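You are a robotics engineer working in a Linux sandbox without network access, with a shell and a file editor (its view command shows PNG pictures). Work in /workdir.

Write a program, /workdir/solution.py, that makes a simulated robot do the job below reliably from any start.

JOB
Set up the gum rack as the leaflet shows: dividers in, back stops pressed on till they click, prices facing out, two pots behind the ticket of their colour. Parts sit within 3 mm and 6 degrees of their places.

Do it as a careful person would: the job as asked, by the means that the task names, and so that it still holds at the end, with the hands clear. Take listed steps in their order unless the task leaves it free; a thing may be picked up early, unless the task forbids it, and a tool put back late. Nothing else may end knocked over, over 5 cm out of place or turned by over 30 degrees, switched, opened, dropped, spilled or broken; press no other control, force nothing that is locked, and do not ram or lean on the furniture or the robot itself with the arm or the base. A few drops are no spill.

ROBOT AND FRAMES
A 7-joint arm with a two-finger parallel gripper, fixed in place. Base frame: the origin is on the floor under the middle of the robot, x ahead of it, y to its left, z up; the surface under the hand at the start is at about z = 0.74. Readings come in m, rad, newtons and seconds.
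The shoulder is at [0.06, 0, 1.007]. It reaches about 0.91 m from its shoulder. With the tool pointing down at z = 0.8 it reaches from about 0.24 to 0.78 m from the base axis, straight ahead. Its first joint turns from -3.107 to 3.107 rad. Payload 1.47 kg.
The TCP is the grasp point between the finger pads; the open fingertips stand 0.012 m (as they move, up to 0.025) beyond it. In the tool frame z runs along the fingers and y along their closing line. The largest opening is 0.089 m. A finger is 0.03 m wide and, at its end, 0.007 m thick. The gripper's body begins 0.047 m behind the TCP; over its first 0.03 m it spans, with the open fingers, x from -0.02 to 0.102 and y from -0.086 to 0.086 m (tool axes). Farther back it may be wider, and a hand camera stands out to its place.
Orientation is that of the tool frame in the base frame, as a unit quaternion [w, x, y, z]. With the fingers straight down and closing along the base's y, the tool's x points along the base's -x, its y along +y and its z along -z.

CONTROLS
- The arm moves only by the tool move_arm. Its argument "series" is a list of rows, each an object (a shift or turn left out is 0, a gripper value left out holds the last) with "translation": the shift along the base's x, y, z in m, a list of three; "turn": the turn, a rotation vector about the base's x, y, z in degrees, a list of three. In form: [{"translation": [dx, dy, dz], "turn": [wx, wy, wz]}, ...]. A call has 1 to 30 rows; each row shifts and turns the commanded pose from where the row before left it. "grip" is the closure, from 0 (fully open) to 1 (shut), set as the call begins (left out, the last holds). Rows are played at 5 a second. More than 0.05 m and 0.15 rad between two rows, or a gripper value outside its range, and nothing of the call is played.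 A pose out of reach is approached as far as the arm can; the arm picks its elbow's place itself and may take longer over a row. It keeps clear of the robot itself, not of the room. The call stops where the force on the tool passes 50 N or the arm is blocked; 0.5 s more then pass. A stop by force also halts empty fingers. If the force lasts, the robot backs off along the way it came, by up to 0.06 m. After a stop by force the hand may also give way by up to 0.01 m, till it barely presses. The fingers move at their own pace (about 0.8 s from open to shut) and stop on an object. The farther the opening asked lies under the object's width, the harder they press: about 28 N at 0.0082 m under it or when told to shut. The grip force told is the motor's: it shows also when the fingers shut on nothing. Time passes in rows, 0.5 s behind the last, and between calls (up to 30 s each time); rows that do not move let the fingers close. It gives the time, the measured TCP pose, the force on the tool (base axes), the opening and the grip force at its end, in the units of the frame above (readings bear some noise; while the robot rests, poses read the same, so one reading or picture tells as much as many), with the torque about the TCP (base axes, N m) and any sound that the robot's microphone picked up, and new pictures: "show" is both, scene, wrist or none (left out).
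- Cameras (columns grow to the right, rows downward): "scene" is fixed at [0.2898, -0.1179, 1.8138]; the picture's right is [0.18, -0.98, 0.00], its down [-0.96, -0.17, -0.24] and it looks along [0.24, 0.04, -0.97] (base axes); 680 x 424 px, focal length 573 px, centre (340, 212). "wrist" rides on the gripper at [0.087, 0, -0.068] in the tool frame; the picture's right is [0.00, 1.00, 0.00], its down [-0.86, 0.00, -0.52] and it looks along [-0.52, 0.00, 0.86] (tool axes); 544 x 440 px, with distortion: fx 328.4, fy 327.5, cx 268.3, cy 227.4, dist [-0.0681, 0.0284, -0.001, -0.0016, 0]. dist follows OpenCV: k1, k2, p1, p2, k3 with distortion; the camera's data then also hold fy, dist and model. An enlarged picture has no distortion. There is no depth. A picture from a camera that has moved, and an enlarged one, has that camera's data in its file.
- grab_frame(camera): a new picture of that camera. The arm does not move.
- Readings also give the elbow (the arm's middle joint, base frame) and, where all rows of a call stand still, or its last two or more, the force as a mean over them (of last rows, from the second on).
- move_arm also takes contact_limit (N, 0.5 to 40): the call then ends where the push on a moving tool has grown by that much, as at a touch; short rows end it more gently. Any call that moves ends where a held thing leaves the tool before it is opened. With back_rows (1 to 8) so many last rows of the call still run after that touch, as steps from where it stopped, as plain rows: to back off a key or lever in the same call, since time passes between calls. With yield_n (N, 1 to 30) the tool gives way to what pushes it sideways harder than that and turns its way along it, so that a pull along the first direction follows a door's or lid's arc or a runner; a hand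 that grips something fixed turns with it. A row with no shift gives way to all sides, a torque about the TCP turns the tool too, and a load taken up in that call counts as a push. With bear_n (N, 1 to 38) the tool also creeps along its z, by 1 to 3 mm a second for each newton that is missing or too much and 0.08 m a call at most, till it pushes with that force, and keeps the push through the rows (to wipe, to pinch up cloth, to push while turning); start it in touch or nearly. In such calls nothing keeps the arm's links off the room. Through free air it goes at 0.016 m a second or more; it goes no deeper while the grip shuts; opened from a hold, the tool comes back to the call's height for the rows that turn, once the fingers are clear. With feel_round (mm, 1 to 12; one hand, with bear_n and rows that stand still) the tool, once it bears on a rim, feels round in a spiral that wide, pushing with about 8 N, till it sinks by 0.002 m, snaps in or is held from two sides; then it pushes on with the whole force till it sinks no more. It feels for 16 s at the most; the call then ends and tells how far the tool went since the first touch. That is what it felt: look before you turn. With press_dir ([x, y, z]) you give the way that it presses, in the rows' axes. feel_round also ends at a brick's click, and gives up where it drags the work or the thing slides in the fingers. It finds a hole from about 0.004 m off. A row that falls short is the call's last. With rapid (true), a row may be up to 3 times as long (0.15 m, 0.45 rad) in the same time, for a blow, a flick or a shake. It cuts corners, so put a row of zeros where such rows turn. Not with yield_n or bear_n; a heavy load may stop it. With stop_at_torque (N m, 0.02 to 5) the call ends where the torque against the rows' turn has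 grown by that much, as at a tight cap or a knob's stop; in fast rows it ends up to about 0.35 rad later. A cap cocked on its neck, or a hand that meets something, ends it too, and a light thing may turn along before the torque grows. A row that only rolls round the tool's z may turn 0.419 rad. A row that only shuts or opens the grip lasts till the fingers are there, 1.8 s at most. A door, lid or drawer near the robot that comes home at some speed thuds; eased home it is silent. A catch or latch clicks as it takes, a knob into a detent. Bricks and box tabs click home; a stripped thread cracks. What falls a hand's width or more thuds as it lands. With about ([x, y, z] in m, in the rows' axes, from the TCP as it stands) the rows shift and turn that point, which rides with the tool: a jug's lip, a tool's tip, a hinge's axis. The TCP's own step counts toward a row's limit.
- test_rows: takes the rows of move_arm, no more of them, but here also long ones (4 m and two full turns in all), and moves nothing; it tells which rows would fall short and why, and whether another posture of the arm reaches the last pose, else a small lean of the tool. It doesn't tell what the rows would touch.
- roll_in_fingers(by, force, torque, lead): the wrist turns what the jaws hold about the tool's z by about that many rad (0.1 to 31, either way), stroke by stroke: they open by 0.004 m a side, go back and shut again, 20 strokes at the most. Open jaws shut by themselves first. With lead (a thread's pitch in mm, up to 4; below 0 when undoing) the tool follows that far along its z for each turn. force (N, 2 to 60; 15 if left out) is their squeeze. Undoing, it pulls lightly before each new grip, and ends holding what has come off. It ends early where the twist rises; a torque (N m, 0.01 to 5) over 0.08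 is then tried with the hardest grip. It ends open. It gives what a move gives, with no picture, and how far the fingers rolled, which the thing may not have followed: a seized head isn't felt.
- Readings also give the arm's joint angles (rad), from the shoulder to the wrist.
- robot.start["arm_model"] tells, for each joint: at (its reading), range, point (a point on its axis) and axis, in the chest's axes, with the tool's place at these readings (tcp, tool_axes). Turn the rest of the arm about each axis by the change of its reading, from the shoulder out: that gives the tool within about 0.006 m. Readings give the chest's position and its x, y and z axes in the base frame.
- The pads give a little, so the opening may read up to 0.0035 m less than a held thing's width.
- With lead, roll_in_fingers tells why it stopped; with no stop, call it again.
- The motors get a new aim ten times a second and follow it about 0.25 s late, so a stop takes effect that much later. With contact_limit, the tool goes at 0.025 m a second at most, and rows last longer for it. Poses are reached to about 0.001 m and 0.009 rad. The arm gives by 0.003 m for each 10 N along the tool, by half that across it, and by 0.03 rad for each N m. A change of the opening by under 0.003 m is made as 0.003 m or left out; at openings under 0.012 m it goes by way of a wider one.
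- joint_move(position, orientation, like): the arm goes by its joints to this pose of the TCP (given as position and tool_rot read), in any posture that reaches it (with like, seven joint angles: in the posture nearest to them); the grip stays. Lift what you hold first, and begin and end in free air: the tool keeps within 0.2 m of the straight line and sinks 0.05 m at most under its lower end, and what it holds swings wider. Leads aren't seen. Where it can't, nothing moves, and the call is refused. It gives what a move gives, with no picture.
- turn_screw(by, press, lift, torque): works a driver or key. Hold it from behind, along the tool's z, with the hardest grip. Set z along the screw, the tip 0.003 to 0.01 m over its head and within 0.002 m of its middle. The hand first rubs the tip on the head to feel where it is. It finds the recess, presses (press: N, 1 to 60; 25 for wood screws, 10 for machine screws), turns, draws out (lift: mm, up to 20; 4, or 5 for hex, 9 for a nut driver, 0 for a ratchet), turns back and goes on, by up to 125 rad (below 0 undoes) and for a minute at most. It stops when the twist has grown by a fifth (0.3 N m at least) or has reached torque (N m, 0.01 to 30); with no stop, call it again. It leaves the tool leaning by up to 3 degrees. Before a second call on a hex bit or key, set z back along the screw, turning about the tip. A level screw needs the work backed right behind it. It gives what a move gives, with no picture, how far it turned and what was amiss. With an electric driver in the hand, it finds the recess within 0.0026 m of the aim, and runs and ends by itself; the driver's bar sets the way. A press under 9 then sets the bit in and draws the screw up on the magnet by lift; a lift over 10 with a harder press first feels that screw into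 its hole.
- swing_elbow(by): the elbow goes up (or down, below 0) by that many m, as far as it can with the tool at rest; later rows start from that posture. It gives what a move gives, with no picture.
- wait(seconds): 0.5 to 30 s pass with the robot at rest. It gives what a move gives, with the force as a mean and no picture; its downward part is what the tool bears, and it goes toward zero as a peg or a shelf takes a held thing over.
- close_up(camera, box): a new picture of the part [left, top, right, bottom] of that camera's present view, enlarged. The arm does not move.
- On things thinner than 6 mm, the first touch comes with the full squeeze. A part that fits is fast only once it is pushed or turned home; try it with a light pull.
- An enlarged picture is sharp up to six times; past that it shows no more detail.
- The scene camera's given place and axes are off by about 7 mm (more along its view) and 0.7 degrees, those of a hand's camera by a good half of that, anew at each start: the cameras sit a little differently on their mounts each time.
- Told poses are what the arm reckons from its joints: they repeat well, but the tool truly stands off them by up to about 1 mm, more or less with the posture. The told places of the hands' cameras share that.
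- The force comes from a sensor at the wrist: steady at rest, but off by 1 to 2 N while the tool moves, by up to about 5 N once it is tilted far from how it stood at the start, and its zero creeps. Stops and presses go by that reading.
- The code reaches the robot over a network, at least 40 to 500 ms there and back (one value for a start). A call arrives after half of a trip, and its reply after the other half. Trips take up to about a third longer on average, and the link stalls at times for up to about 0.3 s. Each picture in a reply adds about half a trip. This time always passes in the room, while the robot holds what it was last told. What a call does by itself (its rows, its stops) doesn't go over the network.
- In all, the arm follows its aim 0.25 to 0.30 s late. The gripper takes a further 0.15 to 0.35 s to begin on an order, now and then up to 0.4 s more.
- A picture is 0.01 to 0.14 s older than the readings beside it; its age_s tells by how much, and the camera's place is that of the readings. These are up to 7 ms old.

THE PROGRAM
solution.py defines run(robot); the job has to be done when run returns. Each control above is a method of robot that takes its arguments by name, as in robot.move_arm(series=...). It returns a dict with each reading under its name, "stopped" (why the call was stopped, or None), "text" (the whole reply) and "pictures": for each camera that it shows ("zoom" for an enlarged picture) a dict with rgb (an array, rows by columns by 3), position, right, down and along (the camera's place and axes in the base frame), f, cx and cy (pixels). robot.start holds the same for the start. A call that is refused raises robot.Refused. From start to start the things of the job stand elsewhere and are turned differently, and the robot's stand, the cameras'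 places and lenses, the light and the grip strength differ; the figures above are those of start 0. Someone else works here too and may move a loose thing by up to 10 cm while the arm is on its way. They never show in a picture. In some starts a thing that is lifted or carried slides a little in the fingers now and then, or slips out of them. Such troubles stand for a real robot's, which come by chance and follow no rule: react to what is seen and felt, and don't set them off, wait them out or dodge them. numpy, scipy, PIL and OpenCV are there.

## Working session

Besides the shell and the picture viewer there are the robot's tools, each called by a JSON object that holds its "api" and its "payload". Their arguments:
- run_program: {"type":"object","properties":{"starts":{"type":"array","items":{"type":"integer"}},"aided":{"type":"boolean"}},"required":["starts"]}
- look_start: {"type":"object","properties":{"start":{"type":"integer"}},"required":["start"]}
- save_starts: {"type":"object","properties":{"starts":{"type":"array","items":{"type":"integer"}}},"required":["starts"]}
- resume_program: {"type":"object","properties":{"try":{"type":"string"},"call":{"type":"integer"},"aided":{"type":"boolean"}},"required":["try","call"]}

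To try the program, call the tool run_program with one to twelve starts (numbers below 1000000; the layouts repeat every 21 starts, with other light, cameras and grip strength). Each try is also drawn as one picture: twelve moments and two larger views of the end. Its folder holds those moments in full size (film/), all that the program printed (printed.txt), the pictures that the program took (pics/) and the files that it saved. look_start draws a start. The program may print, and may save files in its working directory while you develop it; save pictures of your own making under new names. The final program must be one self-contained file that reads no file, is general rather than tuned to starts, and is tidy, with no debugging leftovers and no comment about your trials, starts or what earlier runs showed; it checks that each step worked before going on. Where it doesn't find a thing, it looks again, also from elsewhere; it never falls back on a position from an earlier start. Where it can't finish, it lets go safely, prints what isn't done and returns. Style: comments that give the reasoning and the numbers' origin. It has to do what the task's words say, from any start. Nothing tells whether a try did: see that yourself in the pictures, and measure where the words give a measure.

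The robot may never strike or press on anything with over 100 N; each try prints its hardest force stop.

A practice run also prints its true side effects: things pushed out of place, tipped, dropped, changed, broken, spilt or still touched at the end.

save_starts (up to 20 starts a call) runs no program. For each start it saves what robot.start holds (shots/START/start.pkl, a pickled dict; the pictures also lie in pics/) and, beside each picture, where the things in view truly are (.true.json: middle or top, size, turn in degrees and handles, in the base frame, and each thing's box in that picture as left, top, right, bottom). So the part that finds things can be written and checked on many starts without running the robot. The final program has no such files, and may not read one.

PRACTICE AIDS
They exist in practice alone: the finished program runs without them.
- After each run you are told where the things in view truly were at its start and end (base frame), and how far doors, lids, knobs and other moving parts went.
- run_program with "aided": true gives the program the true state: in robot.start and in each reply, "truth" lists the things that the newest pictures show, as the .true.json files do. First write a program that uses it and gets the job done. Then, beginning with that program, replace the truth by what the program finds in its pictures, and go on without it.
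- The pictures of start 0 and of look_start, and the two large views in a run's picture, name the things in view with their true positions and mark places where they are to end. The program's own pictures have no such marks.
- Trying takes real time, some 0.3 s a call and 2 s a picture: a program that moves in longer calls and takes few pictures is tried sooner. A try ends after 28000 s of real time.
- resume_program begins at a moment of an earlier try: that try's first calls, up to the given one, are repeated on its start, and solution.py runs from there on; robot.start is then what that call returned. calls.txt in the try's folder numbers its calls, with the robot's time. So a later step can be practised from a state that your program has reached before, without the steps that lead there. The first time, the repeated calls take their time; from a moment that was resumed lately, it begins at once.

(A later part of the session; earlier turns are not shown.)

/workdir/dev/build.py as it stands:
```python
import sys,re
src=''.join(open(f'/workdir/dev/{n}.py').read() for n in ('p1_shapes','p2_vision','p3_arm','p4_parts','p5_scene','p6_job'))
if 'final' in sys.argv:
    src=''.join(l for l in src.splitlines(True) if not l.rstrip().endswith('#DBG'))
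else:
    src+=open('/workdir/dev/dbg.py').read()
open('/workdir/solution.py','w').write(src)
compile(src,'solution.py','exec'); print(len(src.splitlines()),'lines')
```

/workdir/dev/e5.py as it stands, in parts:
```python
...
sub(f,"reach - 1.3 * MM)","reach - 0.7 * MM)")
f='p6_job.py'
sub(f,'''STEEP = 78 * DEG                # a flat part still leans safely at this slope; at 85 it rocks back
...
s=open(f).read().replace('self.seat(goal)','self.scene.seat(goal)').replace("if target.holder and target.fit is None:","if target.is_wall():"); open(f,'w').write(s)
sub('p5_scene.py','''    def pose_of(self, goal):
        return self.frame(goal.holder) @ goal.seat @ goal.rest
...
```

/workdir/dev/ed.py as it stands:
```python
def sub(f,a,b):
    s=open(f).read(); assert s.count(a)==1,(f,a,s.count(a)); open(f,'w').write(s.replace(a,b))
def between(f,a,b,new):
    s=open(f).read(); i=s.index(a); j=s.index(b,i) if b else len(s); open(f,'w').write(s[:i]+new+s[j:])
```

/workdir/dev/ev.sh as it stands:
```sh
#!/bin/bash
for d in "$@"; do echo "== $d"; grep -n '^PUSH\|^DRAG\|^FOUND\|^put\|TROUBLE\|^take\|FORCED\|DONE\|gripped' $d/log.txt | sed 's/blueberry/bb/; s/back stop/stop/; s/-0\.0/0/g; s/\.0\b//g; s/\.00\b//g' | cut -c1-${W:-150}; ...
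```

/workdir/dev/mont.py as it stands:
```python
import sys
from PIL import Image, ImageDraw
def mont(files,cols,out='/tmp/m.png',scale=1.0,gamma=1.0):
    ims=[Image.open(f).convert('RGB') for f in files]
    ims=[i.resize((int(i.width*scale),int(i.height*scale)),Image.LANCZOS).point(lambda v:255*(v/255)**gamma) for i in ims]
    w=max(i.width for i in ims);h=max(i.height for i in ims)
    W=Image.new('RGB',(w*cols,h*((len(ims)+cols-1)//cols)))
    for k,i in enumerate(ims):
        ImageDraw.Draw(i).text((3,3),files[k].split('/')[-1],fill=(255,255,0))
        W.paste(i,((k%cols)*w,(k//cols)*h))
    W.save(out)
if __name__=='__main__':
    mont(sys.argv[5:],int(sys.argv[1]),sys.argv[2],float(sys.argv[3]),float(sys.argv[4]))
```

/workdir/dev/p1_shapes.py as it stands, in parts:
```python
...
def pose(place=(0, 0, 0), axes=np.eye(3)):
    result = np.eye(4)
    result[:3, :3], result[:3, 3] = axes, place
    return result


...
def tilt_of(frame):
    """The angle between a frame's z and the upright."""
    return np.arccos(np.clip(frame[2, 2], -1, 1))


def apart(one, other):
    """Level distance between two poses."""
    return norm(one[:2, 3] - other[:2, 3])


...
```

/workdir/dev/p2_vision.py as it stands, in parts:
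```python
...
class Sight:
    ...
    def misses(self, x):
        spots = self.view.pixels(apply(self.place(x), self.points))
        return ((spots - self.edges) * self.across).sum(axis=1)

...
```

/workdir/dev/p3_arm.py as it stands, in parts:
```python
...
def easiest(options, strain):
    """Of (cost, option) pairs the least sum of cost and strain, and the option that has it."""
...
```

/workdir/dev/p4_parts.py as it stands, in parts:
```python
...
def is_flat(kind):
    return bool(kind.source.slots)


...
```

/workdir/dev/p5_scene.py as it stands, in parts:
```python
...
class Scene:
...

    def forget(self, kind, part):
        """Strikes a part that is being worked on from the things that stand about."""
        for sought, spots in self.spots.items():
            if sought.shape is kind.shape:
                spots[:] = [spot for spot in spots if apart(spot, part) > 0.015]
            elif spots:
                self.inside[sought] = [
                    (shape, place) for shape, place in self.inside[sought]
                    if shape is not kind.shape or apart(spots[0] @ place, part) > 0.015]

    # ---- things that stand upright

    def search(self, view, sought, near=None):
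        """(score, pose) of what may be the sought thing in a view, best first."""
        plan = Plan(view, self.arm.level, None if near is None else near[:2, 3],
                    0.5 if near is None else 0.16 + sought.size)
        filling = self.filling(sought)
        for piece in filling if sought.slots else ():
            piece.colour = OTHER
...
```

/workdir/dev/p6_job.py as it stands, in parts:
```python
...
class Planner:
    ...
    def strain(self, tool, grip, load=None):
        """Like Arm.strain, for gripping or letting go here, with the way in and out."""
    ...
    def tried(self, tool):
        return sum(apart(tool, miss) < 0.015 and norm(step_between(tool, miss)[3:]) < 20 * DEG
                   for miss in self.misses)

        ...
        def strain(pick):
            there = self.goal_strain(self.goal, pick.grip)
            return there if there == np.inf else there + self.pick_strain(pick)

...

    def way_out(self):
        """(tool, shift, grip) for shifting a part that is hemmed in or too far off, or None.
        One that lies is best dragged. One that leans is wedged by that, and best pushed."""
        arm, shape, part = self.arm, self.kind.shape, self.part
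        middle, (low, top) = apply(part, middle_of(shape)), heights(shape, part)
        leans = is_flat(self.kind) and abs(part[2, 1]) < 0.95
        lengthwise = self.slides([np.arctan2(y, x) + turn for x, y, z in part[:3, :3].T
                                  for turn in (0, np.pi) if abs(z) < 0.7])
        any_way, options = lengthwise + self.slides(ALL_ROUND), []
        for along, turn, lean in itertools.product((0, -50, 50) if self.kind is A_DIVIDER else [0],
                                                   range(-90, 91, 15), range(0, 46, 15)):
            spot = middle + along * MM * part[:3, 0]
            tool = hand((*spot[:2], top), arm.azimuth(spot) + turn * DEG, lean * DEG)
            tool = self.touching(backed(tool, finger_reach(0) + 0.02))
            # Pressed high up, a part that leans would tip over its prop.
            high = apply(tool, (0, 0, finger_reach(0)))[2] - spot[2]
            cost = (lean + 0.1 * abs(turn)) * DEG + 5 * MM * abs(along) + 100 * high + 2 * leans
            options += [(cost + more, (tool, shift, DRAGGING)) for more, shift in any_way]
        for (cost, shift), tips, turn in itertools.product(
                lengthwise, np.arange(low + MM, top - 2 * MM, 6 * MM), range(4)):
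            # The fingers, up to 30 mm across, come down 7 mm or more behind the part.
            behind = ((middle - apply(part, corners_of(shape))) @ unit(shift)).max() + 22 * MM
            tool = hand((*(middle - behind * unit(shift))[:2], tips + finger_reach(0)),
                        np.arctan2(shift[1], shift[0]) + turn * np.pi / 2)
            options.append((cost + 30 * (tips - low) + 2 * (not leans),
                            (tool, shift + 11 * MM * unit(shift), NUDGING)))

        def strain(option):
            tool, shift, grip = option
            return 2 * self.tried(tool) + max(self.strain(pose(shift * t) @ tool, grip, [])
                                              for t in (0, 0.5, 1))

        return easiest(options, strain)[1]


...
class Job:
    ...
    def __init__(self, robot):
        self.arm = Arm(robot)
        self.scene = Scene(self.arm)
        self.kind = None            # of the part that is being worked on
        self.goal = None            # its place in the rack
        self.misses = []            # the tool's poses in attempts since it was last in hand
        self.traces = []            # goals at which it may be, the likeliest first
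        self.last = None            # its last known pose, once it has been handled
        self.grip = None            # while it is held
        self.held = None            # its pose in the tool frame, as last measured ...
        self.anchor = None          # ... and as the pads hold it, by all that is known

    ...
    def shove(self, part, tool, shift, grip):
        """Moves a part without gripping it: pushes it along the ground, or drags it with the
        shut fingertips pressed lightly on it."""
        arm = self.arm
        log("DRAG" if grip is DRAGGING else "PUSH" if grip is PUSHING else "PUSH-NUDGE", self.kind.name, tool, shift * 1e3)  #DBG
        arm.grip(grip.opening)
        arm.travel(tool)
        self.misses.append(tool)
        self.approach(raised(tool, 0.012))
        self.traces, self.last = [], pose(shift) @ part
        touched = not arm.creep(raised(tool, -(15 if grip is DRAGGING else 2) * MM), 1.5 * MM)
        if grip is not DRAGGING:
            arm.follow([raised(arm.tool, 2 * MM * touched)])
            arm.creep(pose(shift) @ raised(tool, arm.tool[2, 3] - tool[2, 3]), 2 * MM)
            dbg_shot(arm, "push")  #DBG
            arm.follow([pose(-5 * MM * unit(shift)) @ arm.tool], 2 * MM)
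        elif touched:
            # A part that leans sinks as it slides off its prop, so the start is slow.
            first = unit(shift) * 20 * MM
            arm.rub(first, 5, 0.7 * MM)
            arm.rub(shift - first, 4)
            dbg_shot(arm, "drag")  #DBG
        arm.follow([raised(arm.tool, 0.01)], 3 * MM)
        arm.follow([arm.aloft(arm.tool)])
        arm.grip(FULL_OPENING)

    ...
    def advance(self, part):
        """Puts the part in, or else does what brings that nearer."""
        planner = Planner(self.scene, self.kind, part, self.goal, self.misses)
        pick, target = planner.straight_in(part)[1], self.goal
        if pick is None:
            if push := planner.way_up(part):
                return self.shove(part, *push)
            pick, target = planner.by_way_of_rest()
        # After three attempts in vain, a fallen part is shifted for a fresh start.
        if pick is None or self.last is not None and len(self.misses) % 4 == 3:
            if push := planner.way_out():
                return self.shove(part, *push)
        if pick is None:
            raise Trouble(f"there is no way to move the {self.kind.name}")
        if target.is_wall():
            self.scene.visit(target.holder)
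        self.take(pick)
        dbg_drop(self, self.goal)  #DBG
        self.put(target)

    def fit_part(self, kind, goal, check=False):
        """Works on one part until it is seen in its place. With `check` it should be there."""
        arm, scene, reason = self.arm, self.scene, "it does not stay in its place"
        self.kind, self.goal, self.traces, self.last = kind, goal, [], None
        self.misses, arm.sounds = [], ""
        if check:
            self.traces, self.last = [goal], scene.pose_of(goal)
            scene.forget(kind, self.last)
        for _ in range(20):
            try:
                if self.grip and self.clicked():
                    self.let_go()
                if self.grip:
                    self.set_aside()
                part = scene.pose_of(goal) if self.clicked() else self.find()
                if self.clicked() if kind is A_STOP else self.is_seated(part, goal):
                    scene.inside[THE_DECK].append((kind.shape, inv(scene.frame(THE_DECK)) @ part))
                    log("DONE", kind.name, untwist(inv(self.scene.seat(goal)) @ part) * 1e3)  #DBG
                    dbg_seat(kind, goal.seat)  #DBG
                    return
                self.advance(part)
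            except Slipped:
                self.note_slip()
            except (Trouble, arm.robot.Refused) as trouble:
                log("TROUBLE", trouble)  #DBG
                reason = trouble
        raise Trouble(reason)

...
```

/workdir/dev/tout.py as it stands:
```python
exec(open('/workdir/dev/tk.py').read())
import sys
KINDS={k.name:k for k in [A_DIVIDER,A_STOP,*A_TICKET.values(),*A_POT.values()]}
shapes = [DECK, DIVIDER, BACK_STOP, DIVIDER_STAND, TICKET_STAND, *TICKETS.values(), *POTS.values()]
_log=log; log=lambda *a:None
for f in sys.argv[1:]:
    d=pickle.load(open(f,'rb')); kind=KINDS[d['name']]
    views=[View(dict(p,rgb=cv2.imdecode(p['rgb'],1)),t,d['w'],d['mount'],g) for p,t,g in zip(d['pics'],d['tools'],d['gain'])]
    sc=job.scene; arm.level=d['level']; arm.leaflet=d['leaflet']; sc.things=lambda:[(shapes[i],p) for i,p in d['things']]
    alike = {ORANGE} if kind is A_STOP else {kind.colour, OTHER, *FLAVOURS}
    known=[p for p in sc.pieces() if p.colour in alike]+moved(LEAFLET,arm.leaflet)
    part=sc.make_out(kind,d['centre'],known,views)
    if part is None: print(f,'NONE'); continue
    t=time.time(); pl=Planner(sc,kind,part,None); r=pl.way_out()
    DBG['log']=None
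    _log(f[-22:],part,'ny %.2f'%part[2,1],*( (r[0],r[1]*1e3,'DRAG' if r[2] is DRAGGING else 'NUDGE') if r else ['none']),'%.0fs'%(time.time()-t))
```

```bash
cd /workdir/dev; W=125 bash ev.sh ../runs/022_start66 ../runs/022_start94 | grep -v "FORCED" | sed 's/divider/div/g' | head -90
```

```text
== ../runs/022_start66
216:take div <616.2 171.5 749.4|0.1 0 2.8> grip <0 0 45.7|180 0 0> 4 0 lean 0.10
227:  gripped 4.10
233:TROUBLE SLIP div <619.5 122.9 844.4|0 -0.1 2.9> 
291:FOUND div <620 140.8 739.6|-4.3 -72.3 158.4>
297:PUSH-NUDGE div <514.1 136.1 774.3|179.7 -10.2 0> [50.67 -5.76 0]
356:FOUND div <663.6 157.1 740.5|-2.5 105.1 -143>
362:DRAG div <664.7 136.1 777.1|174.8 43.1 0> [40 0 0]
413:FOUND div <704.2 158.7 742|-2.9 125.9 -125.9>
419:DRAG div <705.2 136.7 767.4|175 42 0> [-19.98 -0.92 0]
474:FOUND div <682.9 158.5 742|-3 125.9 -125.9>
481:DRAG div <683.9 136.6 767.4|174.9 42.5 0> [19.56 -4.16 0]
533:FOUND div <703.5 155.3 742|-2.8 126 -126>
539:TROUBLE there is no way to move the div
700:FOUND div <704 154.7 742|-2.8 126 -126>
706:DRAG div <655 130.5 767.4|157.9 86.4 0> [19.56 4.16 0]
759:FOUND div <723.6 159 742|-2.9 126 -126>
765:DRAG div <674.7 134.7 767.4|157.9 86.4 0> [-19.56 -4.16 0]
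817:FOUND div <702.9 156.1 742|-2.8 126 -126>
823:TROUBLE there is no way to move the div
864:FOUND div <703 155.9 742|-2.8 126 -126>
870:TROUBLE there is no way to move the div
911:FOUND div <703 156.4 742|-2.8 126 -126>
917:TROUBLE there is no way to move the div
958:FOUND div <702.8 155.9 742|-2.8 126 -126>
964:TROUBLE there is no way to move the div
1005:FOUND div <703 155.9 742|-2.8 126 -126>
1011:TROUBLE there is no way to move the div
1052:FOUND div <703 156.1 742|-2.8 126 -126>
1058:TROUBLE there is no way to move the div
1099:FOUND div <703 155.6 742|-2.8 126 -126>
1105:TROUBLE there is no way to move the div
1146:FOUND div <702.8 155.9 742|-2.9 126 -126>
1152:TROUBLE there is no way to move the div
1194:FOUND div <702.8 155.8 742|-2.8 126 -126>
1200:TROUBLE there is no way to move the div
1241:FOUND div <703 156.2 742|-2.8 126 -126>
1247:TROUBLE there is no way to move the div
1354:FOUND div <702.8 155.4 742|-2.7 126 -126>
1360:TROUBLE there is no way to move the div
1401:FOUND div <702.9 156 742|-2.9 126 -126>
1407:TROUBLE there is no way to move the div
== ../runs/022_start94
311:take div <642.8 118.5 749.1|-0.1 0 1.5> grip <0 0 45.7|180 0 0> 4 0 lean 0.09
323:  gripped 4
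329:TROUBLE SLIP div <599.8 94.4 843.7|0.2 -0.2 1> 
389:FOUND div <632.9 113.9 761|0.9 -87.6 -155.5>
396:PUSH-NUDGE div <631.4 174.3 801.4|180 2.2 0> [2.24 -90.97 0]
467:FOUND div <633.5 110 761|1.1 -86.7 -155.3>
473:DRAG div <621.3 110.4 793.8|-141.3 -77.8 -37.9> [37.08 -114.13 0]
538:FOUND div <633.5 110.4 760.4|0.8 -84 -156.4>
544:DRAG div <632.9 128.7 804.5|178.9 19.8 0> [37.08 -114.13 0]
606:FOUND div <633.8 110.6 761.1|0.7 -85.3 -155.7>
612:DRAG div <577.2 106.3 792.9|-126.9 -95 -34> [37.08 -114.13 0]
676:FOUND div <634 110.4 764.3|2.6 -155.3 -87.8>
684:DRAG div <633.1 129.2 788.1|172.9 -50.1 0> [37.08 -114.13 0]
689:TROUBLE the hand met something on its way down
752:FOUND div <633.9 110.2 765.1|2.5 -154.1 -89.8>
758:DRAG div <583.1 127.4 787|178.7 21.4 0> [37.08 -114.13 0]
763:TROUBLE the hand met something on its way down
809:FOUND div <637.4 147.7 742.6|-1.5 87.5 -155.5>
815:DRAG div <638.1 128.9 789.5|167.7 65.3 0> [37.08 -114.13 0]
820:TROUBLE the hand met something on its way down
863:FOUND div <637.8 145.3 739.1|-1.4 79.6 -159.6>
869:PUSH-NUDGE div <637 168.1 786|129.4 -125.1 0> [4.40 -130.93 0]
874:TROUBLE the hand met something on its way down
917:FOUND div <634 109.7 762.2|1.6 -95 -151.1>
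937:take div <634 109.7 762.2|-64.3 -1.1 1.5> grip <0 -21.8 21.9|-90 0 0> 43.70 0 lean 25.68
948:TROUBLE the hand does not get to the div
990:FOUND div <634 109.6 762.4|1.8 -96.9 -149.9>
996:DRAG div <632.8 118.5 797.2|-121.7 -117 -16> [-24.72 -76.08 0]
1054:FOUND div <633 146.4 763.5|-1.8 126.5 -126.5>
1074:take div <633 146.4 763.5|90 1.3 1.3> grip <35 21.8 21.9|90 0 0> 43.70 0 lean 0
1085:TROUBLE the hand does not get to the div
1125:FOUND div <634.2 102.3 762.9|2 -126.4 -126.4>
1131:DRAG div <633.5 124.3 788.3|145.4 106.1 0> [37.08 -114.13 0]
1191:FOUND div <634.4 101.7 762.7|2.3 -126.2 -126.2>
1207:take div <634.4 101.7 762.7|2.3 -126.2 -126.2> grip <35 21.8 21.9|0 -127.3 127.3> 43.70 0 lean 0
1218:TROUBLE the hand does not get to the div
1260:FOUND div <634.3 101.9 762.7|2.2 -126.3 -126.3>
1280:take div <634.3 101.9 762.7|-90 -1.6 1.6> grip <62 -21.8 21.9|-90 0 0> 43.70 0 lean 0
1291:TROUBLE the hand does not get to the div
1333:FOUND div <634.4 101.4 762.8|2.2 -126.3 -126.3>
1356:take div <634.4 101.4 762.8|2.2 -126.3 -126.3> grip <35 21.8 21.9|90 0 0> 43.70 0 lean 0
1367:TROUBLE the hand does not get to the div
1412:FOUND div <634.6 101.2 762.8|2.2 -126.3 -126.3>
1420:DRAG div <633.8 123.1 788.2|153.6 -93.9 0> [37.08 -114.13 0]
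1481:FOUND div <633.1 144.8 762.7|-2.2 126.3 -126.3>
1501:take div <633.1 144.8 762.7|-2.2 126.3 -126.3> grip <62 -21.8 21.9|-90 0 0> 43.70 0 lean 0
1512:TROUBLE the hand does not get to the div
```

```bash
cd /workdir/dev && sed -n '396,408p;473,486p;544,557p;1131,1143p' ../runs/022_start94/log.txt | grep -v "^   fit" | sed 's/ j \[.*\] / /; s/lane divider/d/g' | cut -c1-200; python3 mont.py 4 m.png 0.6 0.8 ../runs/022_start94/shot00{1,2,3,4,5,6}.jpg ../runs/022_start66/shot00{1,2}.jpg
```

```text
PUSH-NUDGE divider <631.4 174.3 801.4|180.0 2.2 0.0> [2.24 -90.97 0.00]
      t 109.80 [435.80 329.40 1100.40] w 0.00 F [0.00 -0.90 -0.60]  
      t 112.80 [632.50 174.40 869.10] w 0.00 F [0.10 0.00 0.20]  
      t 116.00 [630.90 175.00 813.10] w 0.00 F [0.00 -0.10 0.00]  
      t 117.70 [631.40 174.00 810.80] w 0.00 F [-0.10 -0.10 0.90] stopped in row 6: the force on the tool changed by as much as was asked; the commanded pose now lies on the row's line, as far along a
      t 118.70 [630.70 174.20 812.70] w 0.00 F [0.00 -0.20 0.10]  
      t 122.30 [632.50 150.70 812.70] w 0.00 F [0.20 0.00 0.30] stopped in row 15: the force on the tool changed by as much as was asked; the commanded pose now lies on the row's line, as far along as
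  SHOT push 1 [('d', [0.642, 0.18, 0.772], -88.0, 3), ('d', [0.643, 0.145, 0.772], -88.0, 7), ('d', [0.633, 0.123, 0.779], -88.0, 41)]
      t 123.90 [632.30 156.30 812.30] w 0.00 F [0.20 0.00 0.00]  
      t 125.50 [632.10 156.00 822.20] w 0.00 F [0.20 -0.10 0.00]  
      t 126.60 [632.00 155.90 869.30] w 0.00 F [0.20 -0.20 0.20]  
      t 128.40 [631.90 156.30 869.30] w 88.80 F [0.20 -0.20 -0.10]  
      t 130.20 [681.50 28.10 985.80] w 88.80 F [0.20 -0.20 0.20]  
DRAG divider <621.3 110.4 793.8|-141.3 -77.8 -37.9> [37.08 -114.13 0.00]
      t 165.40 [438.20 327.00 1099.60] w 0.00 F [-0.10 -0.70 -0.70]  
      t 168.20 [621.50 110.20 872.80] w 0.00 F [-0.10 -0.60 -0.70]  
      t 171.80 [621.20 110.40 805.90] w 0.00 F [-0.30 -0.60 -0.50]  
      t 174.90 [621.80 109.50 794.80] w 0.00 F [-0.60 -1.10 0.00] stopped in row 12: the force on the tool changed by as much as was asked; the commanded pose now lies on the row's line, as far along 
      t 181.30 [627.20 89.60 787.30] w 0.00 F [-0.10 -0.50 -0.60]  
      t 187.90 [645.30 35.10 768.80] w 0.00 F [-2.40 2.20 5.50]  
      t 192.70 [657.90 -5.80 768.90] w 0.00 F [-1.30 2.40 4.70]  
  SHOT drag 2 []
      t 194.40 [658.00 -6.80 777.30] w 0.00 F [-0.20 -0.50 -0.60]  
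      t 195.80 [657.90 -6.90 874.00] w 0.00 F [-0.20 -0.60 -0.50]  
      t 197.60 [657.80 -6.90 873.80] w 88.80 F [-0.30 -0.50 -0.70]  
      t 200.00 [667.20 41.70 986.10] w 88.80 F [0.10 -0.20 0.10]  
      t 201.20 [667.20 41.90 986.50] w 88.80 F [0.40 -0.20 0.10]  {'out of reach, approached as far as the arm can': 'row 1'}
DRAG divider <632.9 128.7 804.5|178.9 19.8 0.0> [37.08 -114.13 0.00]
      t 234.80 [437.90 328.00 1099.60] w 0.00 F [0.10 -0.90 -0.60]  
      t 237.60 [632.90 129.00 868.60] w 0.00 F [0.30 -0.10 0.00]  
      t 240.60 [632.90 128.60 816.90] w 0.00 F [0.20 -0.30 0.20]  
      t 243.90 [633.70 128.80 803.70] w 0.00 F [0.00 -0.70 1.60] stopped in row 14: the force on the tool changed by as much as was asked; the commanded pose now lies on the row's line, as far along a
      t 250.30 [638.90 108.90 792.10] w 0.00 F [0.00 -0.10 3.00]  
      t 256.90 [657.00 52.50 764.30] w 0.00 F [-1.50 1.50 4.20]  
      t 261.70 [669.40 11.60 764.70] w 0.00 F [-0.70 1.70 3.50]  
  SHOT drag 3 []
      t 263.40 [669.00 12.00 773.40] w 0.00 F [0.00 -0.20 0.00]  
      t 264.80 [668.80 11.30 868.90] w 0.00 F [0.00 -0.20 -0.10]  
      t 266.80 [668.60 11.50 868.90] w 88.80 F [0.20 -0.10 -0.30]  
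      t 268.40 [715.90 11.80 986.40] w 88.80 F [0.10 -0.10 0.10]  
HUNT divider None [618.11 128.10]
DRAG divider <633.5 124.3 788.3|145.4 106.1 0.0> [37.08 -114.13 0.00]
      t 783.10 [442.40 322.60 1098.90] w 0.00 F [0.10 -0.80 -1.10]  
      t 785.90 [633.60 124.00 868.20] w 0.00 F [0.20 -0.10 -0.40]  
      t 789.50 [633.20 123.60 799.70] w 0.00 F [0.30 -0.10 -0.40]  
      t 792.10 [633.80 123.90 790.30] w 0.00 F [0.00 -0.10 0.10] stopped in row 10: the force on the tool changed by as much as was asked; the commanded pose now lies on the row's line, as far along a
      t 798.50 [639.40 104.90 790.30] w 0.00 F [-1.70 2.20 6.10]  
      t 805.10 [658.00 48.20 764.70] w 0.00 F [-0.90 2.50 4.40]  
      t 809.90 [669.60 7.90 764.40] w 0.00 F [-1.50 2.40 4.40]  
  SHOT drag 6 []
      t 811.60 [669.70 6.60 772.90] w 0.00 F [0.50 -0.10 -0.40]  
      t 813.00 [670.10 6.50 869.30] w 0.00 F [0.30 -0.20 -0.40]  
      t 814.90 [670.10 6.50 868.90] w 88.40 F [0.30 -0.10 -0.40]  
      t 816.50 [701.70 22.70 986.40] w 88.40 F [0.10 0.00 -0.40]  
```

View /workdir/dev/m.png

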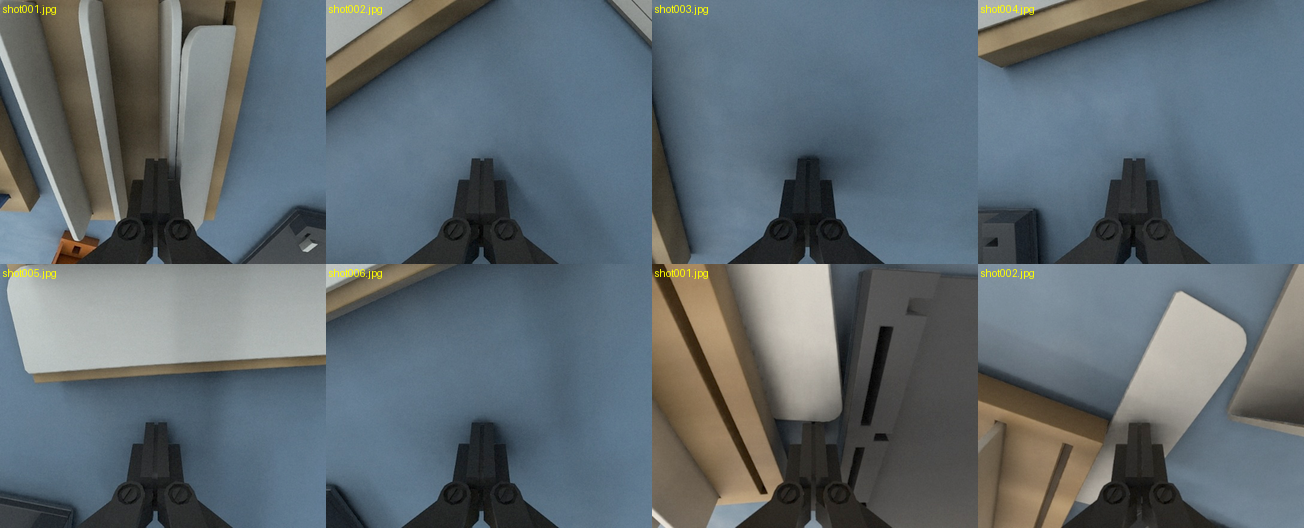

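```bash
cd /workdir/dev && python3 - <<'EOF'
from ed import *
between('p5_scene.py','    def forget(self, kind, part):','    # ---- things that stand upright','''    def forget(self, kind, part):
        """Strikes a part that is being worked on from the things that stand about."""
        def is_other(shape, place):
            return shape is not kind.shape or apart(place, part) > 0.015 or tilt_of(part) > 0.3

        for sought, spots in self.spots.items():
            spots[:] = [spot for spot in spots if is_other(sought.shape, spot)]
            self.inside[sought] = [(shape, place) for shape, place in self.inside[sought]
                                   if not spots or is_other(shape, spots[0] @ place)]

''')
sub('p6_job.py','''    def way_out(self):
        """(tool, shift, grip) for shifting a part that is hemmed in or too far off, or None.
        One that lies is best dragged. One that leans is wedged by that, and best pushed."""''','''    def way_out(self, earlier):
        """(tool, shift, grip) for shifting a part that is hemmed in or too far off, or None.
        One that lies on the table is best dragged. One that leans is wedged by that, and wood
        holds better than the fingertips. The grips used `earlier` give way to the other."""''')
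sub('p6_job.py','''        leans = is_flat(self.kind) and abs(part[2, 1]) < 0.95
''','''        sticks = is_flat(self.kind) and (abs(part[2, 1]) < 0.95 or low > arm.level + 0.018)
''')
sub('p6_job.py','100 * high + 2 * leans','100 * high + 2 * sticks')
sub('p6_job.py','2 * (not leans)','2 * (not sticks)')
sub('p6_job.py','''            return 2 * self.tried(tool) + max(self.strain(pose(shift * t) @ tool, grip, [])
                                              for t in (0, 0.5, 1))
''','''            worst = 0.0
            for share in np.linspace(1, 0, int(norm(shift) / 0.015) + 2):
                if worst < np.inf:
                    worst = max(worst, self.strain(pose(shift * share) @ tool, grip, []))
            return worst + 2 * self.tried(tool)
''')
sub('p6_job.py','''        return easiest(options, strain)[1]
''','''        return easiest([(cost + 1.5 * earlier.count(option[2]), option)
                        for cost, option in options], strain)[1]
''')
sub('p6_job.py','planner.way_out()','planner.way_out(self.shoves)')
sub('p6_job.py','''        self.misses = []            # the tool's poses in attempts since it was last in hand
''','''        self.misses = []            # the tool's poses in attempts since it was last in hand
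        self.shoves = []            # the grips with which it has been shifted
''')
sub('p6_job.py','''        self.misses.append(tool)
''','''        self.misses.append(tool)
        self.shoves.append(grip)
''')
sub('p6_job.py','''        self.misses, arm.sounds = [], ""
''','''        self.misses, self.shoves, arm.sounds = [], [], ""
''')
EOF
sed -i 's/pl.way_out()/pl.way_out([])/' tout.py fake.py; python3 build.py; export OMP_NUM_THREADS=1 OPENBLAS_NUM_THREADS=1; python3 tout.py ../runs/022_start94/stray00{1,2}.pkl ../runs/022_start94/stray01{1,2}.pkl ../runs/022_start66/stray001.pkl | cut -c1-200;  W=105 bash ev.sh ../runs/022_start93 ../runs/022_start67 | grep -v "FORCED\|gripped" | sed 's/divider/div/g; s/grip <.*> //' | awk '{printf "%s ", substr($0,index($0,":")+1,32); if (/DONE/) print ""}' | cut -c1-1500
```

```text
2370 lines
2_start94/stray001.pkl <632.9 113.9 761.0|0.9 -87.6 -155.5> ny 0.86 <632.5 132.7 803.1|180.0 -3.1 -0.0> [37.08 -114.13 0.00] DRAG 3s
2_start94/stray002.pkl <633.5 110.0 761.0|1.1 -86.7 -155.3> ny 0.85 <621.3 110.4 793.8|-141.3 -77.8 -37.9> [37.08 -114.13 0.00] DRAG 3s
2_start94/stray011.pkl <633.0 146.4 763.5|-1.8 126.5 -126.5> ny -1.00 <633.7 124.4 788.8|179.0 19.2 0.0> [37.08 -114.13 0.00] DRAG 1s
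2_start94/stray012.pkl <634.2 102.3 762.9|2.0 -126.4 -126.4> ny 1.00 <633.5 124.3 788.3|179.0 19.2 0.0> [37.08 -114.13 0.00] DRAG 1s
2_start66/stray001.pkl <620.0 140.8 739.6|-4.3 -72.3 158.4> ny -0.76 <514.1 136.1 774.3|179.7 -10.2 -0.0> [50.67 -5.76 0.00] NUDGE 1s
== ../runs/022_start93 take div <465.6 221.3 749.3|-0.6 TROUBLE SLIP div <485.7 176.5 84 FOUND div <477.5 190.7 741.5|-11 take div <477.5 190.7 741.5|89.7 TROUBLE the hand does not get to FOUND div <477.5 190.7 741.5|-11 take div <477.5 190.7 741.5|-11. TROUBLE the hand does not get to FOUND div <485.2 147.3 741.5|11  take div <485.2 147.3 741.5|11 - TROUBLE the hand does not get to FOUND div <477.6 190.9 741.5|-11 DRAG div <481.5 169.3 766.9|170. FOUND div <399.3 175.9 741.5|-11 take div <399.3 175.9 741.5|89.7 TROUBLE the fingers did not clos FOUND div <407 137.9 741.5|10.8  take div <407 137.9 741.5|10.8 - put div stand <407.8 161.4 744.9 FOUND div <403.7 197.7 767.2|-10 PUSH-NUDGE div <400.7 220.4 787. FOUND div <403.3 196.7 765.2|-11 PUSH-NUDGE div <399.9 219.3 787. FOUND div <402.9 194.1 741.5|-11 take div <402.9 194.1 741.5|-11. put div stand <407.5 162.7 744.6 FOUND div <401.1 187.9 739.4|1.6 take div <401.1 187.9 739.4|1.6  put deck <543.3 52.7 750.6|-0.1  DONE div [-0.53 -0.14 -0.47 7.44 
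take div <458.4 256.6 748.8|0.1  TROUBLE SLIP div <517 176.3 844. FOUND div <510.3 148.7 741.5|15. take div <510.3 148.7 741.5|15.1 put div stand <503.8 180.3 745|7 FOUND div <497 216.5 782|-16.3 1 PUSH-NUDGE div <492.7 239.7 787. FOUND div <496.6 218.5 767.7|-14 PUSH-NUDGE div <492.3 241 787.1| FOUND div <496.5 218 766.6|-14.7 PUSH-NUDGE div <492.2 240.4 786. FOUND div <496.7 217.3 765.8|-14 DRAG div <503.6 178.5 771|-100.2 FOUND div <490.1 211.7 741.5|-11 DRAG div <494.1 190.1 766.9|176. FOUND div <382.5 163.3 741.5|-11 take div <382.5 163.3 741.5|89.7 put div stand <407.3 162.8 744.7 FOUND div <402.2 186.7 739.1|2.4 take div <402.2 186.7 739.1|2.4  put deck <605.2 57.6 751|0 0 94. DONE div [0.08 -0.37 -0.54 6.26  
take div <452.1 290.1 748.6|-0.1 TROUBLE SLIP div <531.8 205.7 84 FOUND div <515.2 214.7 741.5|-13 take div <515.2 214.7 741.5|89.6 TROUBLE the hand does not get to FOUND div <515.3 214.4 741.5|-13 take div <515.3 214.4 741.5|89.6 TROUBLE the fingers did not clos FOUND div <515.9 216.6 741.5|-14 take div <515.9 216.6 741.5|89.6 put div stand <516.4 185.1 744.8 FOUND div <517 181 739.9|8.5 -83 DRAG div <516.6 178 769.2|-100.9 FOUND div <508.8 173.1 741.5|12. take div <508.8 173.1 741.5|-89. TROUBLE the hand does not get to FOUND div <508.9 172.5 741.5|12. take div <508.9 172.5 741.5|-89. TROUBLE the hand does not get to FOUND div <508.8 172.8 741.5|12. DRAG div <504.4 194.3 766.9|176. FOUND div <401.7 124.5 741.5|12. take div <401.7 124.5 741.5|-89. put div stand <406.9 164 744.6|- FOUND div <401.2 188.1 739.8|2.2 take div <401.2 188.1 739.8|2.2  put deck <667.1 62.5 751.1|0 0 9 DONE div [0.61 -0.36 -0.48 7.22  
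== ../runs/022_start67 take div <589.9 100.9 750.4|0 -1 TROUBLE SLIP div <540.1 -146.3 8 FOUND div <547 -114.9 764.6|3 12 take div <547 -114.9 764.6|3 127 put ticket stand <516.9 362.3 74 FOUND div <517.7 358.2 739.9|50. PUSH div <522.5 382.7 763.6|138. FOUND div <512.1 335.9 739.9|-1. take div <512.1 335.9 739.9|-1.3 put deck <537.8 -156.9 751.7|0 0 TROUBLE SLIP div <513.6 288.4 84 FOUND div <505.6 396.2 742.6|88. take div <505.6 396.2 742.6|-24. put ticket stand <516.5 361.6 74 FOUND div <517.1 358.4 740.3|-6. PUSH div <521.8 382.9 764|138.6  FOUND div <512.9 335.8 740.2|11. take div <512.9 335.8 740.2|-1.9 put deck <537.8 -156.9 751.7|0 0 DONE div [-0.15 0.46 -0.35 -0.98 
take div <587.4 135 750.5|0 -0.5 TROUBLE SLIP div <564.9 46.7 844 FOUND div <575.9 82.6 741.1|-3.3 PUSH-NUDGE div <681.6 74.6 763.9 FOUND div <449.9 72.7 740.7|-4.4 PUSH div <447.7 97.6 763.8|132.6 FOUND div <453.9 35.4 740.5|-0.8 take div <453.9 35.4 740.5|-0.8  put deck <529.6 -94.8 751.6|0 -0 DONE div [0.22 04 -0.21 3.13 0.4 
take div <584.2 169 750.1|0 -0.3 TROUBLE SLIP div <549.7 54.2 845 FOUND div <561 82.2 740.8|-3.3 7 PUSH-NUDGE div <666.7 73.2 763.5 FOUND div <435 72.8 740.3|-3.9 1 PUSH-NUDGE div <541 60.1 762.8|1 FOUND div <316.7 65.3 742.6|-4.6 take div <316.7 65.3 742.6|90 3. put div stand <460.2 157.4 746.2 TROUBLE SLIP div <357.8 90.8 847 FOUND div <357.4 76.1 742.6|39.6 take div <357.4 76.1 742.6|-85.5 put div stand <638 56.3 746.3|-5 FOUND div <635.3 82.7 741.1|0.5  take div <635.3 82.7 741.1|0.5 - put deck <521.5 -36.1 751.6|0 -0 DONE div [-0.56 0.34 -0.32 -0.40 
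```

```bash
cd /workdir/dev && grep -n "does not get to" -B7 ../runs/022_start93/log.txt | grep -v "fit\|truth-est" | sed 's/ j \[.*\] / /' | cut -c1-130 | head -30; grep "^take" ../runs/022_start93/log.txt | head -4 | cut -c1-200
```

```text
318-  hover <477.4 191.0 740.9|89.7 8.2 8.1> [-0.06 -0.61 -0.34 0.04 1.02 -0.45] 0.99
320-      t 142.40 [481.00 169.00 807.70] w 48.80 F [-0.20 0.30 0.10]  
321-      t 145.50 [481.40 169.00 776.50] w 48.40 F [0.00 -1.70 0.50] stopped in row 13: the force on the tool changed by as much 
322-      t 146.70 [480.60 169.10 775.80] w 48.40 F [-1.30 -2.00 -0.20] stopped in row 3: the force on the tool changed by as much
323-  at grasp [0.73 0.35 -10.09 2.45 -5.35 -0.76] [0.60 0.29 -0.22 2.30 0.12 0.57 0.12]
324:TROUBLE the hand does not get to the divider
--
387-  hover <477.4 190.6 740.8|-11.0 121.9 -121.9> [0.10 0.73 0.08 -0.06 1.95 -0.59] 1.00
389-      t 216.30 [447.20 163.00 807.90] w 48.80 F [0.20 0.40 0.40]  
390-      t 219.60 [447.60 162.30 775.80] w 48.40 F [-0.80 -0.80 0.10] stopped in row 13: the force on the tool changed by as much
391-      t 220.70 [447.40 162.70 776.10] w 48.40 F [-0.10 -0.80 1.10] stopped in row 3: the force on the tool changed by as much 
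392-  at grasp [-0.46 0.10 -10.48 -2.10 0.40 1.53] [0.51 0.20 -0.11 2.43 0.05 0.51 0.18]
393:TROUBLE the hand does not get to the divider
--
466-  hover <485.4 147.5 740.9|10.9 -121.9 -121.9> [-0.16 -0.69 0.18 -0.07 -1.04 0.71] 0.82
468-      t 313.00 [419.80 158.80 807.10] w 48.80 F [-0.30 0.40 0.20]  
469-      t 316.20 [420.80 157.30 776.20] w 48.80 F [-0.50 0.20 -0.20] stopped in row 13: the force on the tool changed by as much
470-      t 317.60 [420.40 157.50 769.30] w 48.80 F [-0.60 -0.70 0.10] stopped in row 4: the force on the tool changed by as much 
471-  at grasp [0.08 0.45 -3.62 -1.76 -3.46 -2.45] [0.47 0.15 -0.05 2.53 0.02 0.46 0.21]
472:TROUBLE the hand does not get to the divider
--
1803-  hover <513.2 214.2 740.4|89.6 9.8 10.2> [-2.06 -1.14 0.11 0.07 -1.34 4.06] 0.99
1805-      t 1598.90 [578.30 206.70 807.50] w 53.60 F [0.00 0.60 -0.40]  
1806-      t 1601.70 [578.60 205.80 784.00] w 53.60 F [-0.30 -0.10 0.60] stopped in row 11: the force on the tool changed by as mu
1807-      t 1602.80 [578.50 206.20 784.00] w 53.20 F [-0.20 0.00 1.10] stopped in row 3: the force on the tool changed by as much
1808-  at grasp [-0.09 0.23 -18.57 -5.06 -4.62 -4.67] [0.58 0.55 -0.22 1.87 0.18 0.74 0.03]
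1809:TROUBLE the hand does not get to the divider
--
2164-  hover <507.3 172.9 741.5|-89.7 -9.0 9.0> [-1.51 0.03 0.12 -0.01 -0.83 -0.01] 0.99
2166-      t 1909.00 [571.40 207.60 809.70] w 54.00 F [0.00 0.20 -0.30]  
take divider <465.6 221.3 749.3|-0.6 -0.1 11.1> grip <0.0 0.0 45.7|180.0 0.0 0.0> 4.00 0.00 lean 0.59
take divider <477.5 190.7 741.5|89.7 8.1 8.1> grip <-0.0 21.8 21.9|90.0 0.0 0.0> 43.70 0.00 lean 0.00
take divider <477.5 190.7 741.5|-11.1 121.8 -121.8> grip <35.0 -21.8 21.9|-0.0 -127.3 -127.3> 43.70 0.00 lean 0.00
take divider <485.2 147.3 741.5|11.0 -121.9 -121.9> grip <62.0 21.8 21.9|-0.0 -127.3 127.3> 43.70 0.00 lean 0.00
```

```bash
cd /workdir/dev && sed -n '314,318p' ../runs/022_start93/log.txt | cut -c1-120; n=$(sed -n 317p ../runs/022_start93/log.txt | awk '{print $2}'); python3 mont.py 2 m.png 1.2 0.8 ../runs/022_start93/fit$n.jpg ../runs/022_start93/shot001.jpg
```

```text
      t 135.90 [485.00 291.30 978.50] w 48.80 F [-0.40 0.10 0.30] j [0.68 0.14 -0.08 1.83 0.01 1.17 -0.01]  
      t 137.70 [481.20 169.40 868.40] w 48.80 F [-0.30 0.30 0.20] j [0.56 0.08 -0.19 2.25 0.03 0.81 0.18]  
      t 141.20 [481.90 169.80 808.70] w 48.80 F [-0.40 0.30 -0.20] j [0.55 0.21 -0.17 2.29 0.06 0.65 0.16]  
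   fit 128 [-0.04 -0.34 0.61 0.04 -0.45 -1.02] agree 0.99 [166]
  hover <477.4 191.0 740.9|89.7 8.2 8.1> [-0.06 -0.61 -0.34 0.04 1.02 -0.45] 0.99
```

View /workdir/dev/m.png

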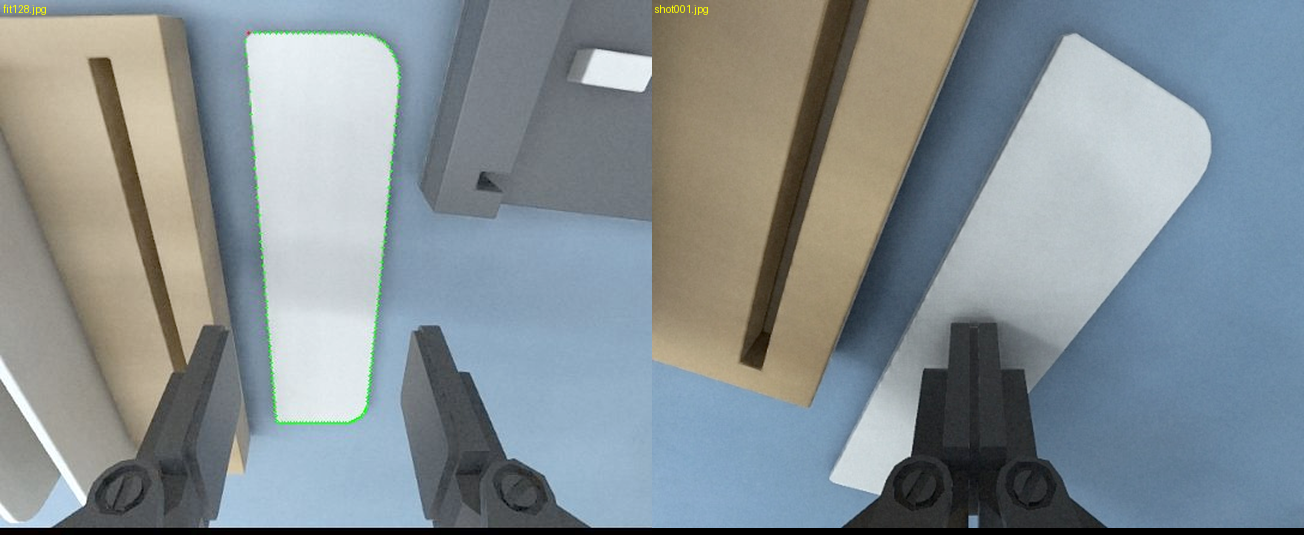

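```bash
cd /workdir/dev && mkdir -p old/v022 && cp p?_*.py dbg.py old/v022/ && python3 build.py final && cp ../solution.py final_check.py && python3 build.py && python3 -m pyflakes final_check.py 2>&1 | head; awk 'length>100 && !/#DBG/ {print FILENAME":"FNR": "$0}' p?_*.py; python3 - <<'EOF'
import ast,re,collections
s=open('/workdir/dev/final_check.py').read(); t=ast.parse(s)
words=collections.Counter(re.findall(r'[A-Za-z_]\w*',s))
names=set()
for n in ast.walk(t):
    if isinstance(n,(ast.FunctionDef,ast.ClassDef)): names.add(n.name)
    if isinstance(n,ast.Name) and isinstance(n.ctx,ast.Store): names.add(n.id)
    if isinstance(n,ast.Attribute) and isinstance(n.ctx,ast.Store): names.add(n.attr)
print([n for n in names if words[n]<2])
for f in ast.walk(t):
    if isinstance(f,ast.FunctionDef):
        st={n.id for n in ast.walk(f) if isinstance(n,ast.Name) and isinstance(n.ctx,ast.Store)}|{a.arg for a in f.args.args}
        ld={n.id for n in ast.walk(f) if isinstance(n,ast.Name) and isinstance(n.ctx,ast.Load)}
        if st-ld-{'_','self'}: print(f.name,st-ld-{'_','self'})
EOF
```

```text
2211 lines
2370 lines
python3.13: No module named pyflakes
p2_vision.py:118:             points, ways, out = (a[edge] for a in (piece.points + piece.radius * out, piece.ways, out))
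p2_vision.py:142:         across[((view.pixels(apply(place, points + 1e-4 * out)) - spots) * across).sum(axis=1) < 0] *= -1
p2_vision.py:261:             score, total = score + share * cv2.matchTemplate(seen, kernel, cv2.TM_CCORR), total + share
p2_vision.py:275:         peaks = (scores >= np.roll(scores, 1)) & (scores >= np.roll(scores, -1)) & (scores > 0.6 * scores.max())
p2_vision.py:279:                 score, frame = max((self.slide(shape, spun(frame, k * step), 8 * MM) for k in range(-2, 3)),
p2_vision.py:295:             found += self.refine(shape, flat(*self.place(spot, height), self.level), turns, 0.45 * size)
p2_vision.py:327:              for pitch in range(-90, 91, 30) for roll in range(0, 360 if abs(pitch) < 90 else 1, 30)]
p2_vision.py:371:         white = cv2.morphologyEx((plan.labels == WHITE).astype(np.uint8), cv2.MORPH_CLOSE, np.ones((5, 5)))
p3_arm.py:160:         return gap(LEAFLET, apply(inv(self.leaflet) @ tool, np.vstack([HAND_POINTS] * hand + corners)))
p4_parts.py:238:             # In the shade the blue ticket is as dull as the table, and the label as dark as the deck.
p5_scene.py:84:         left = {sought: sought.count - sum(shape is sought.shape for shape, _ in self.inside[THE_DECK])
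p5_scene.py:162:             views.append(self.arm.view(apply(self.pose_of(goal), middle_of(kind.shape)), 0.26, sides))
p5_scene.py:170:             spread = (MM, 0.3 * MM, 0.4 * MM, 0.05) if in_slot else (2 * MM, 2 * MM, 0.4 * MM, 0.005)
p5_scene.py:250:             rows, columns = np.nonzero(cv2.distanceTransform(bare, cv2.DIST_L2, 3) > radius / plan.cell)
p5_scene.py:280:         for turn in [azimuth] + sorted(np.arange(-70, 71, 20) * DEG, key=lambda a: abs(a - azimuth)):
p5_scene.py:308:         for first, turn, lean, distance in ((12, 0, 10, 0.3), (15, -110, 0, 0.25), (18, 110, 0, 0.25)):
p6_job.py:86:                 if -tool[2, 2] > np.cos(MOST_LEAN) and slope < (np.sin(SLIGHT) if grip.roll else 0.75):
p6_job.py:144:             turns += [(0.6, tipped(*turn)) for turn in ((tilt, 0), (-tilt, 0), (0, tilt), (0, -tilt))]
p6_job.py:449:             after = points + steps[:, None, :3] + np.cross(steps[:, None, 3:], points - arm.tool[:3, 3])
p6_job.py:578:         self.traces = [goal for goal in self.traces if apart(self.scene.pose_of(goal), self.last) < 0.03]
p6_job.py:608:         miss = min(norm(apply(part @ twin, marks) - apply(self.scene.seat(goal), marks), axis=1).max()
p6_job.py:680:                 arm.creep(raised(arm.tool, arm.level - heights(self.kind.shape, arm.tool @ self.held)[0]))
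['run']
press {'goal'}
```

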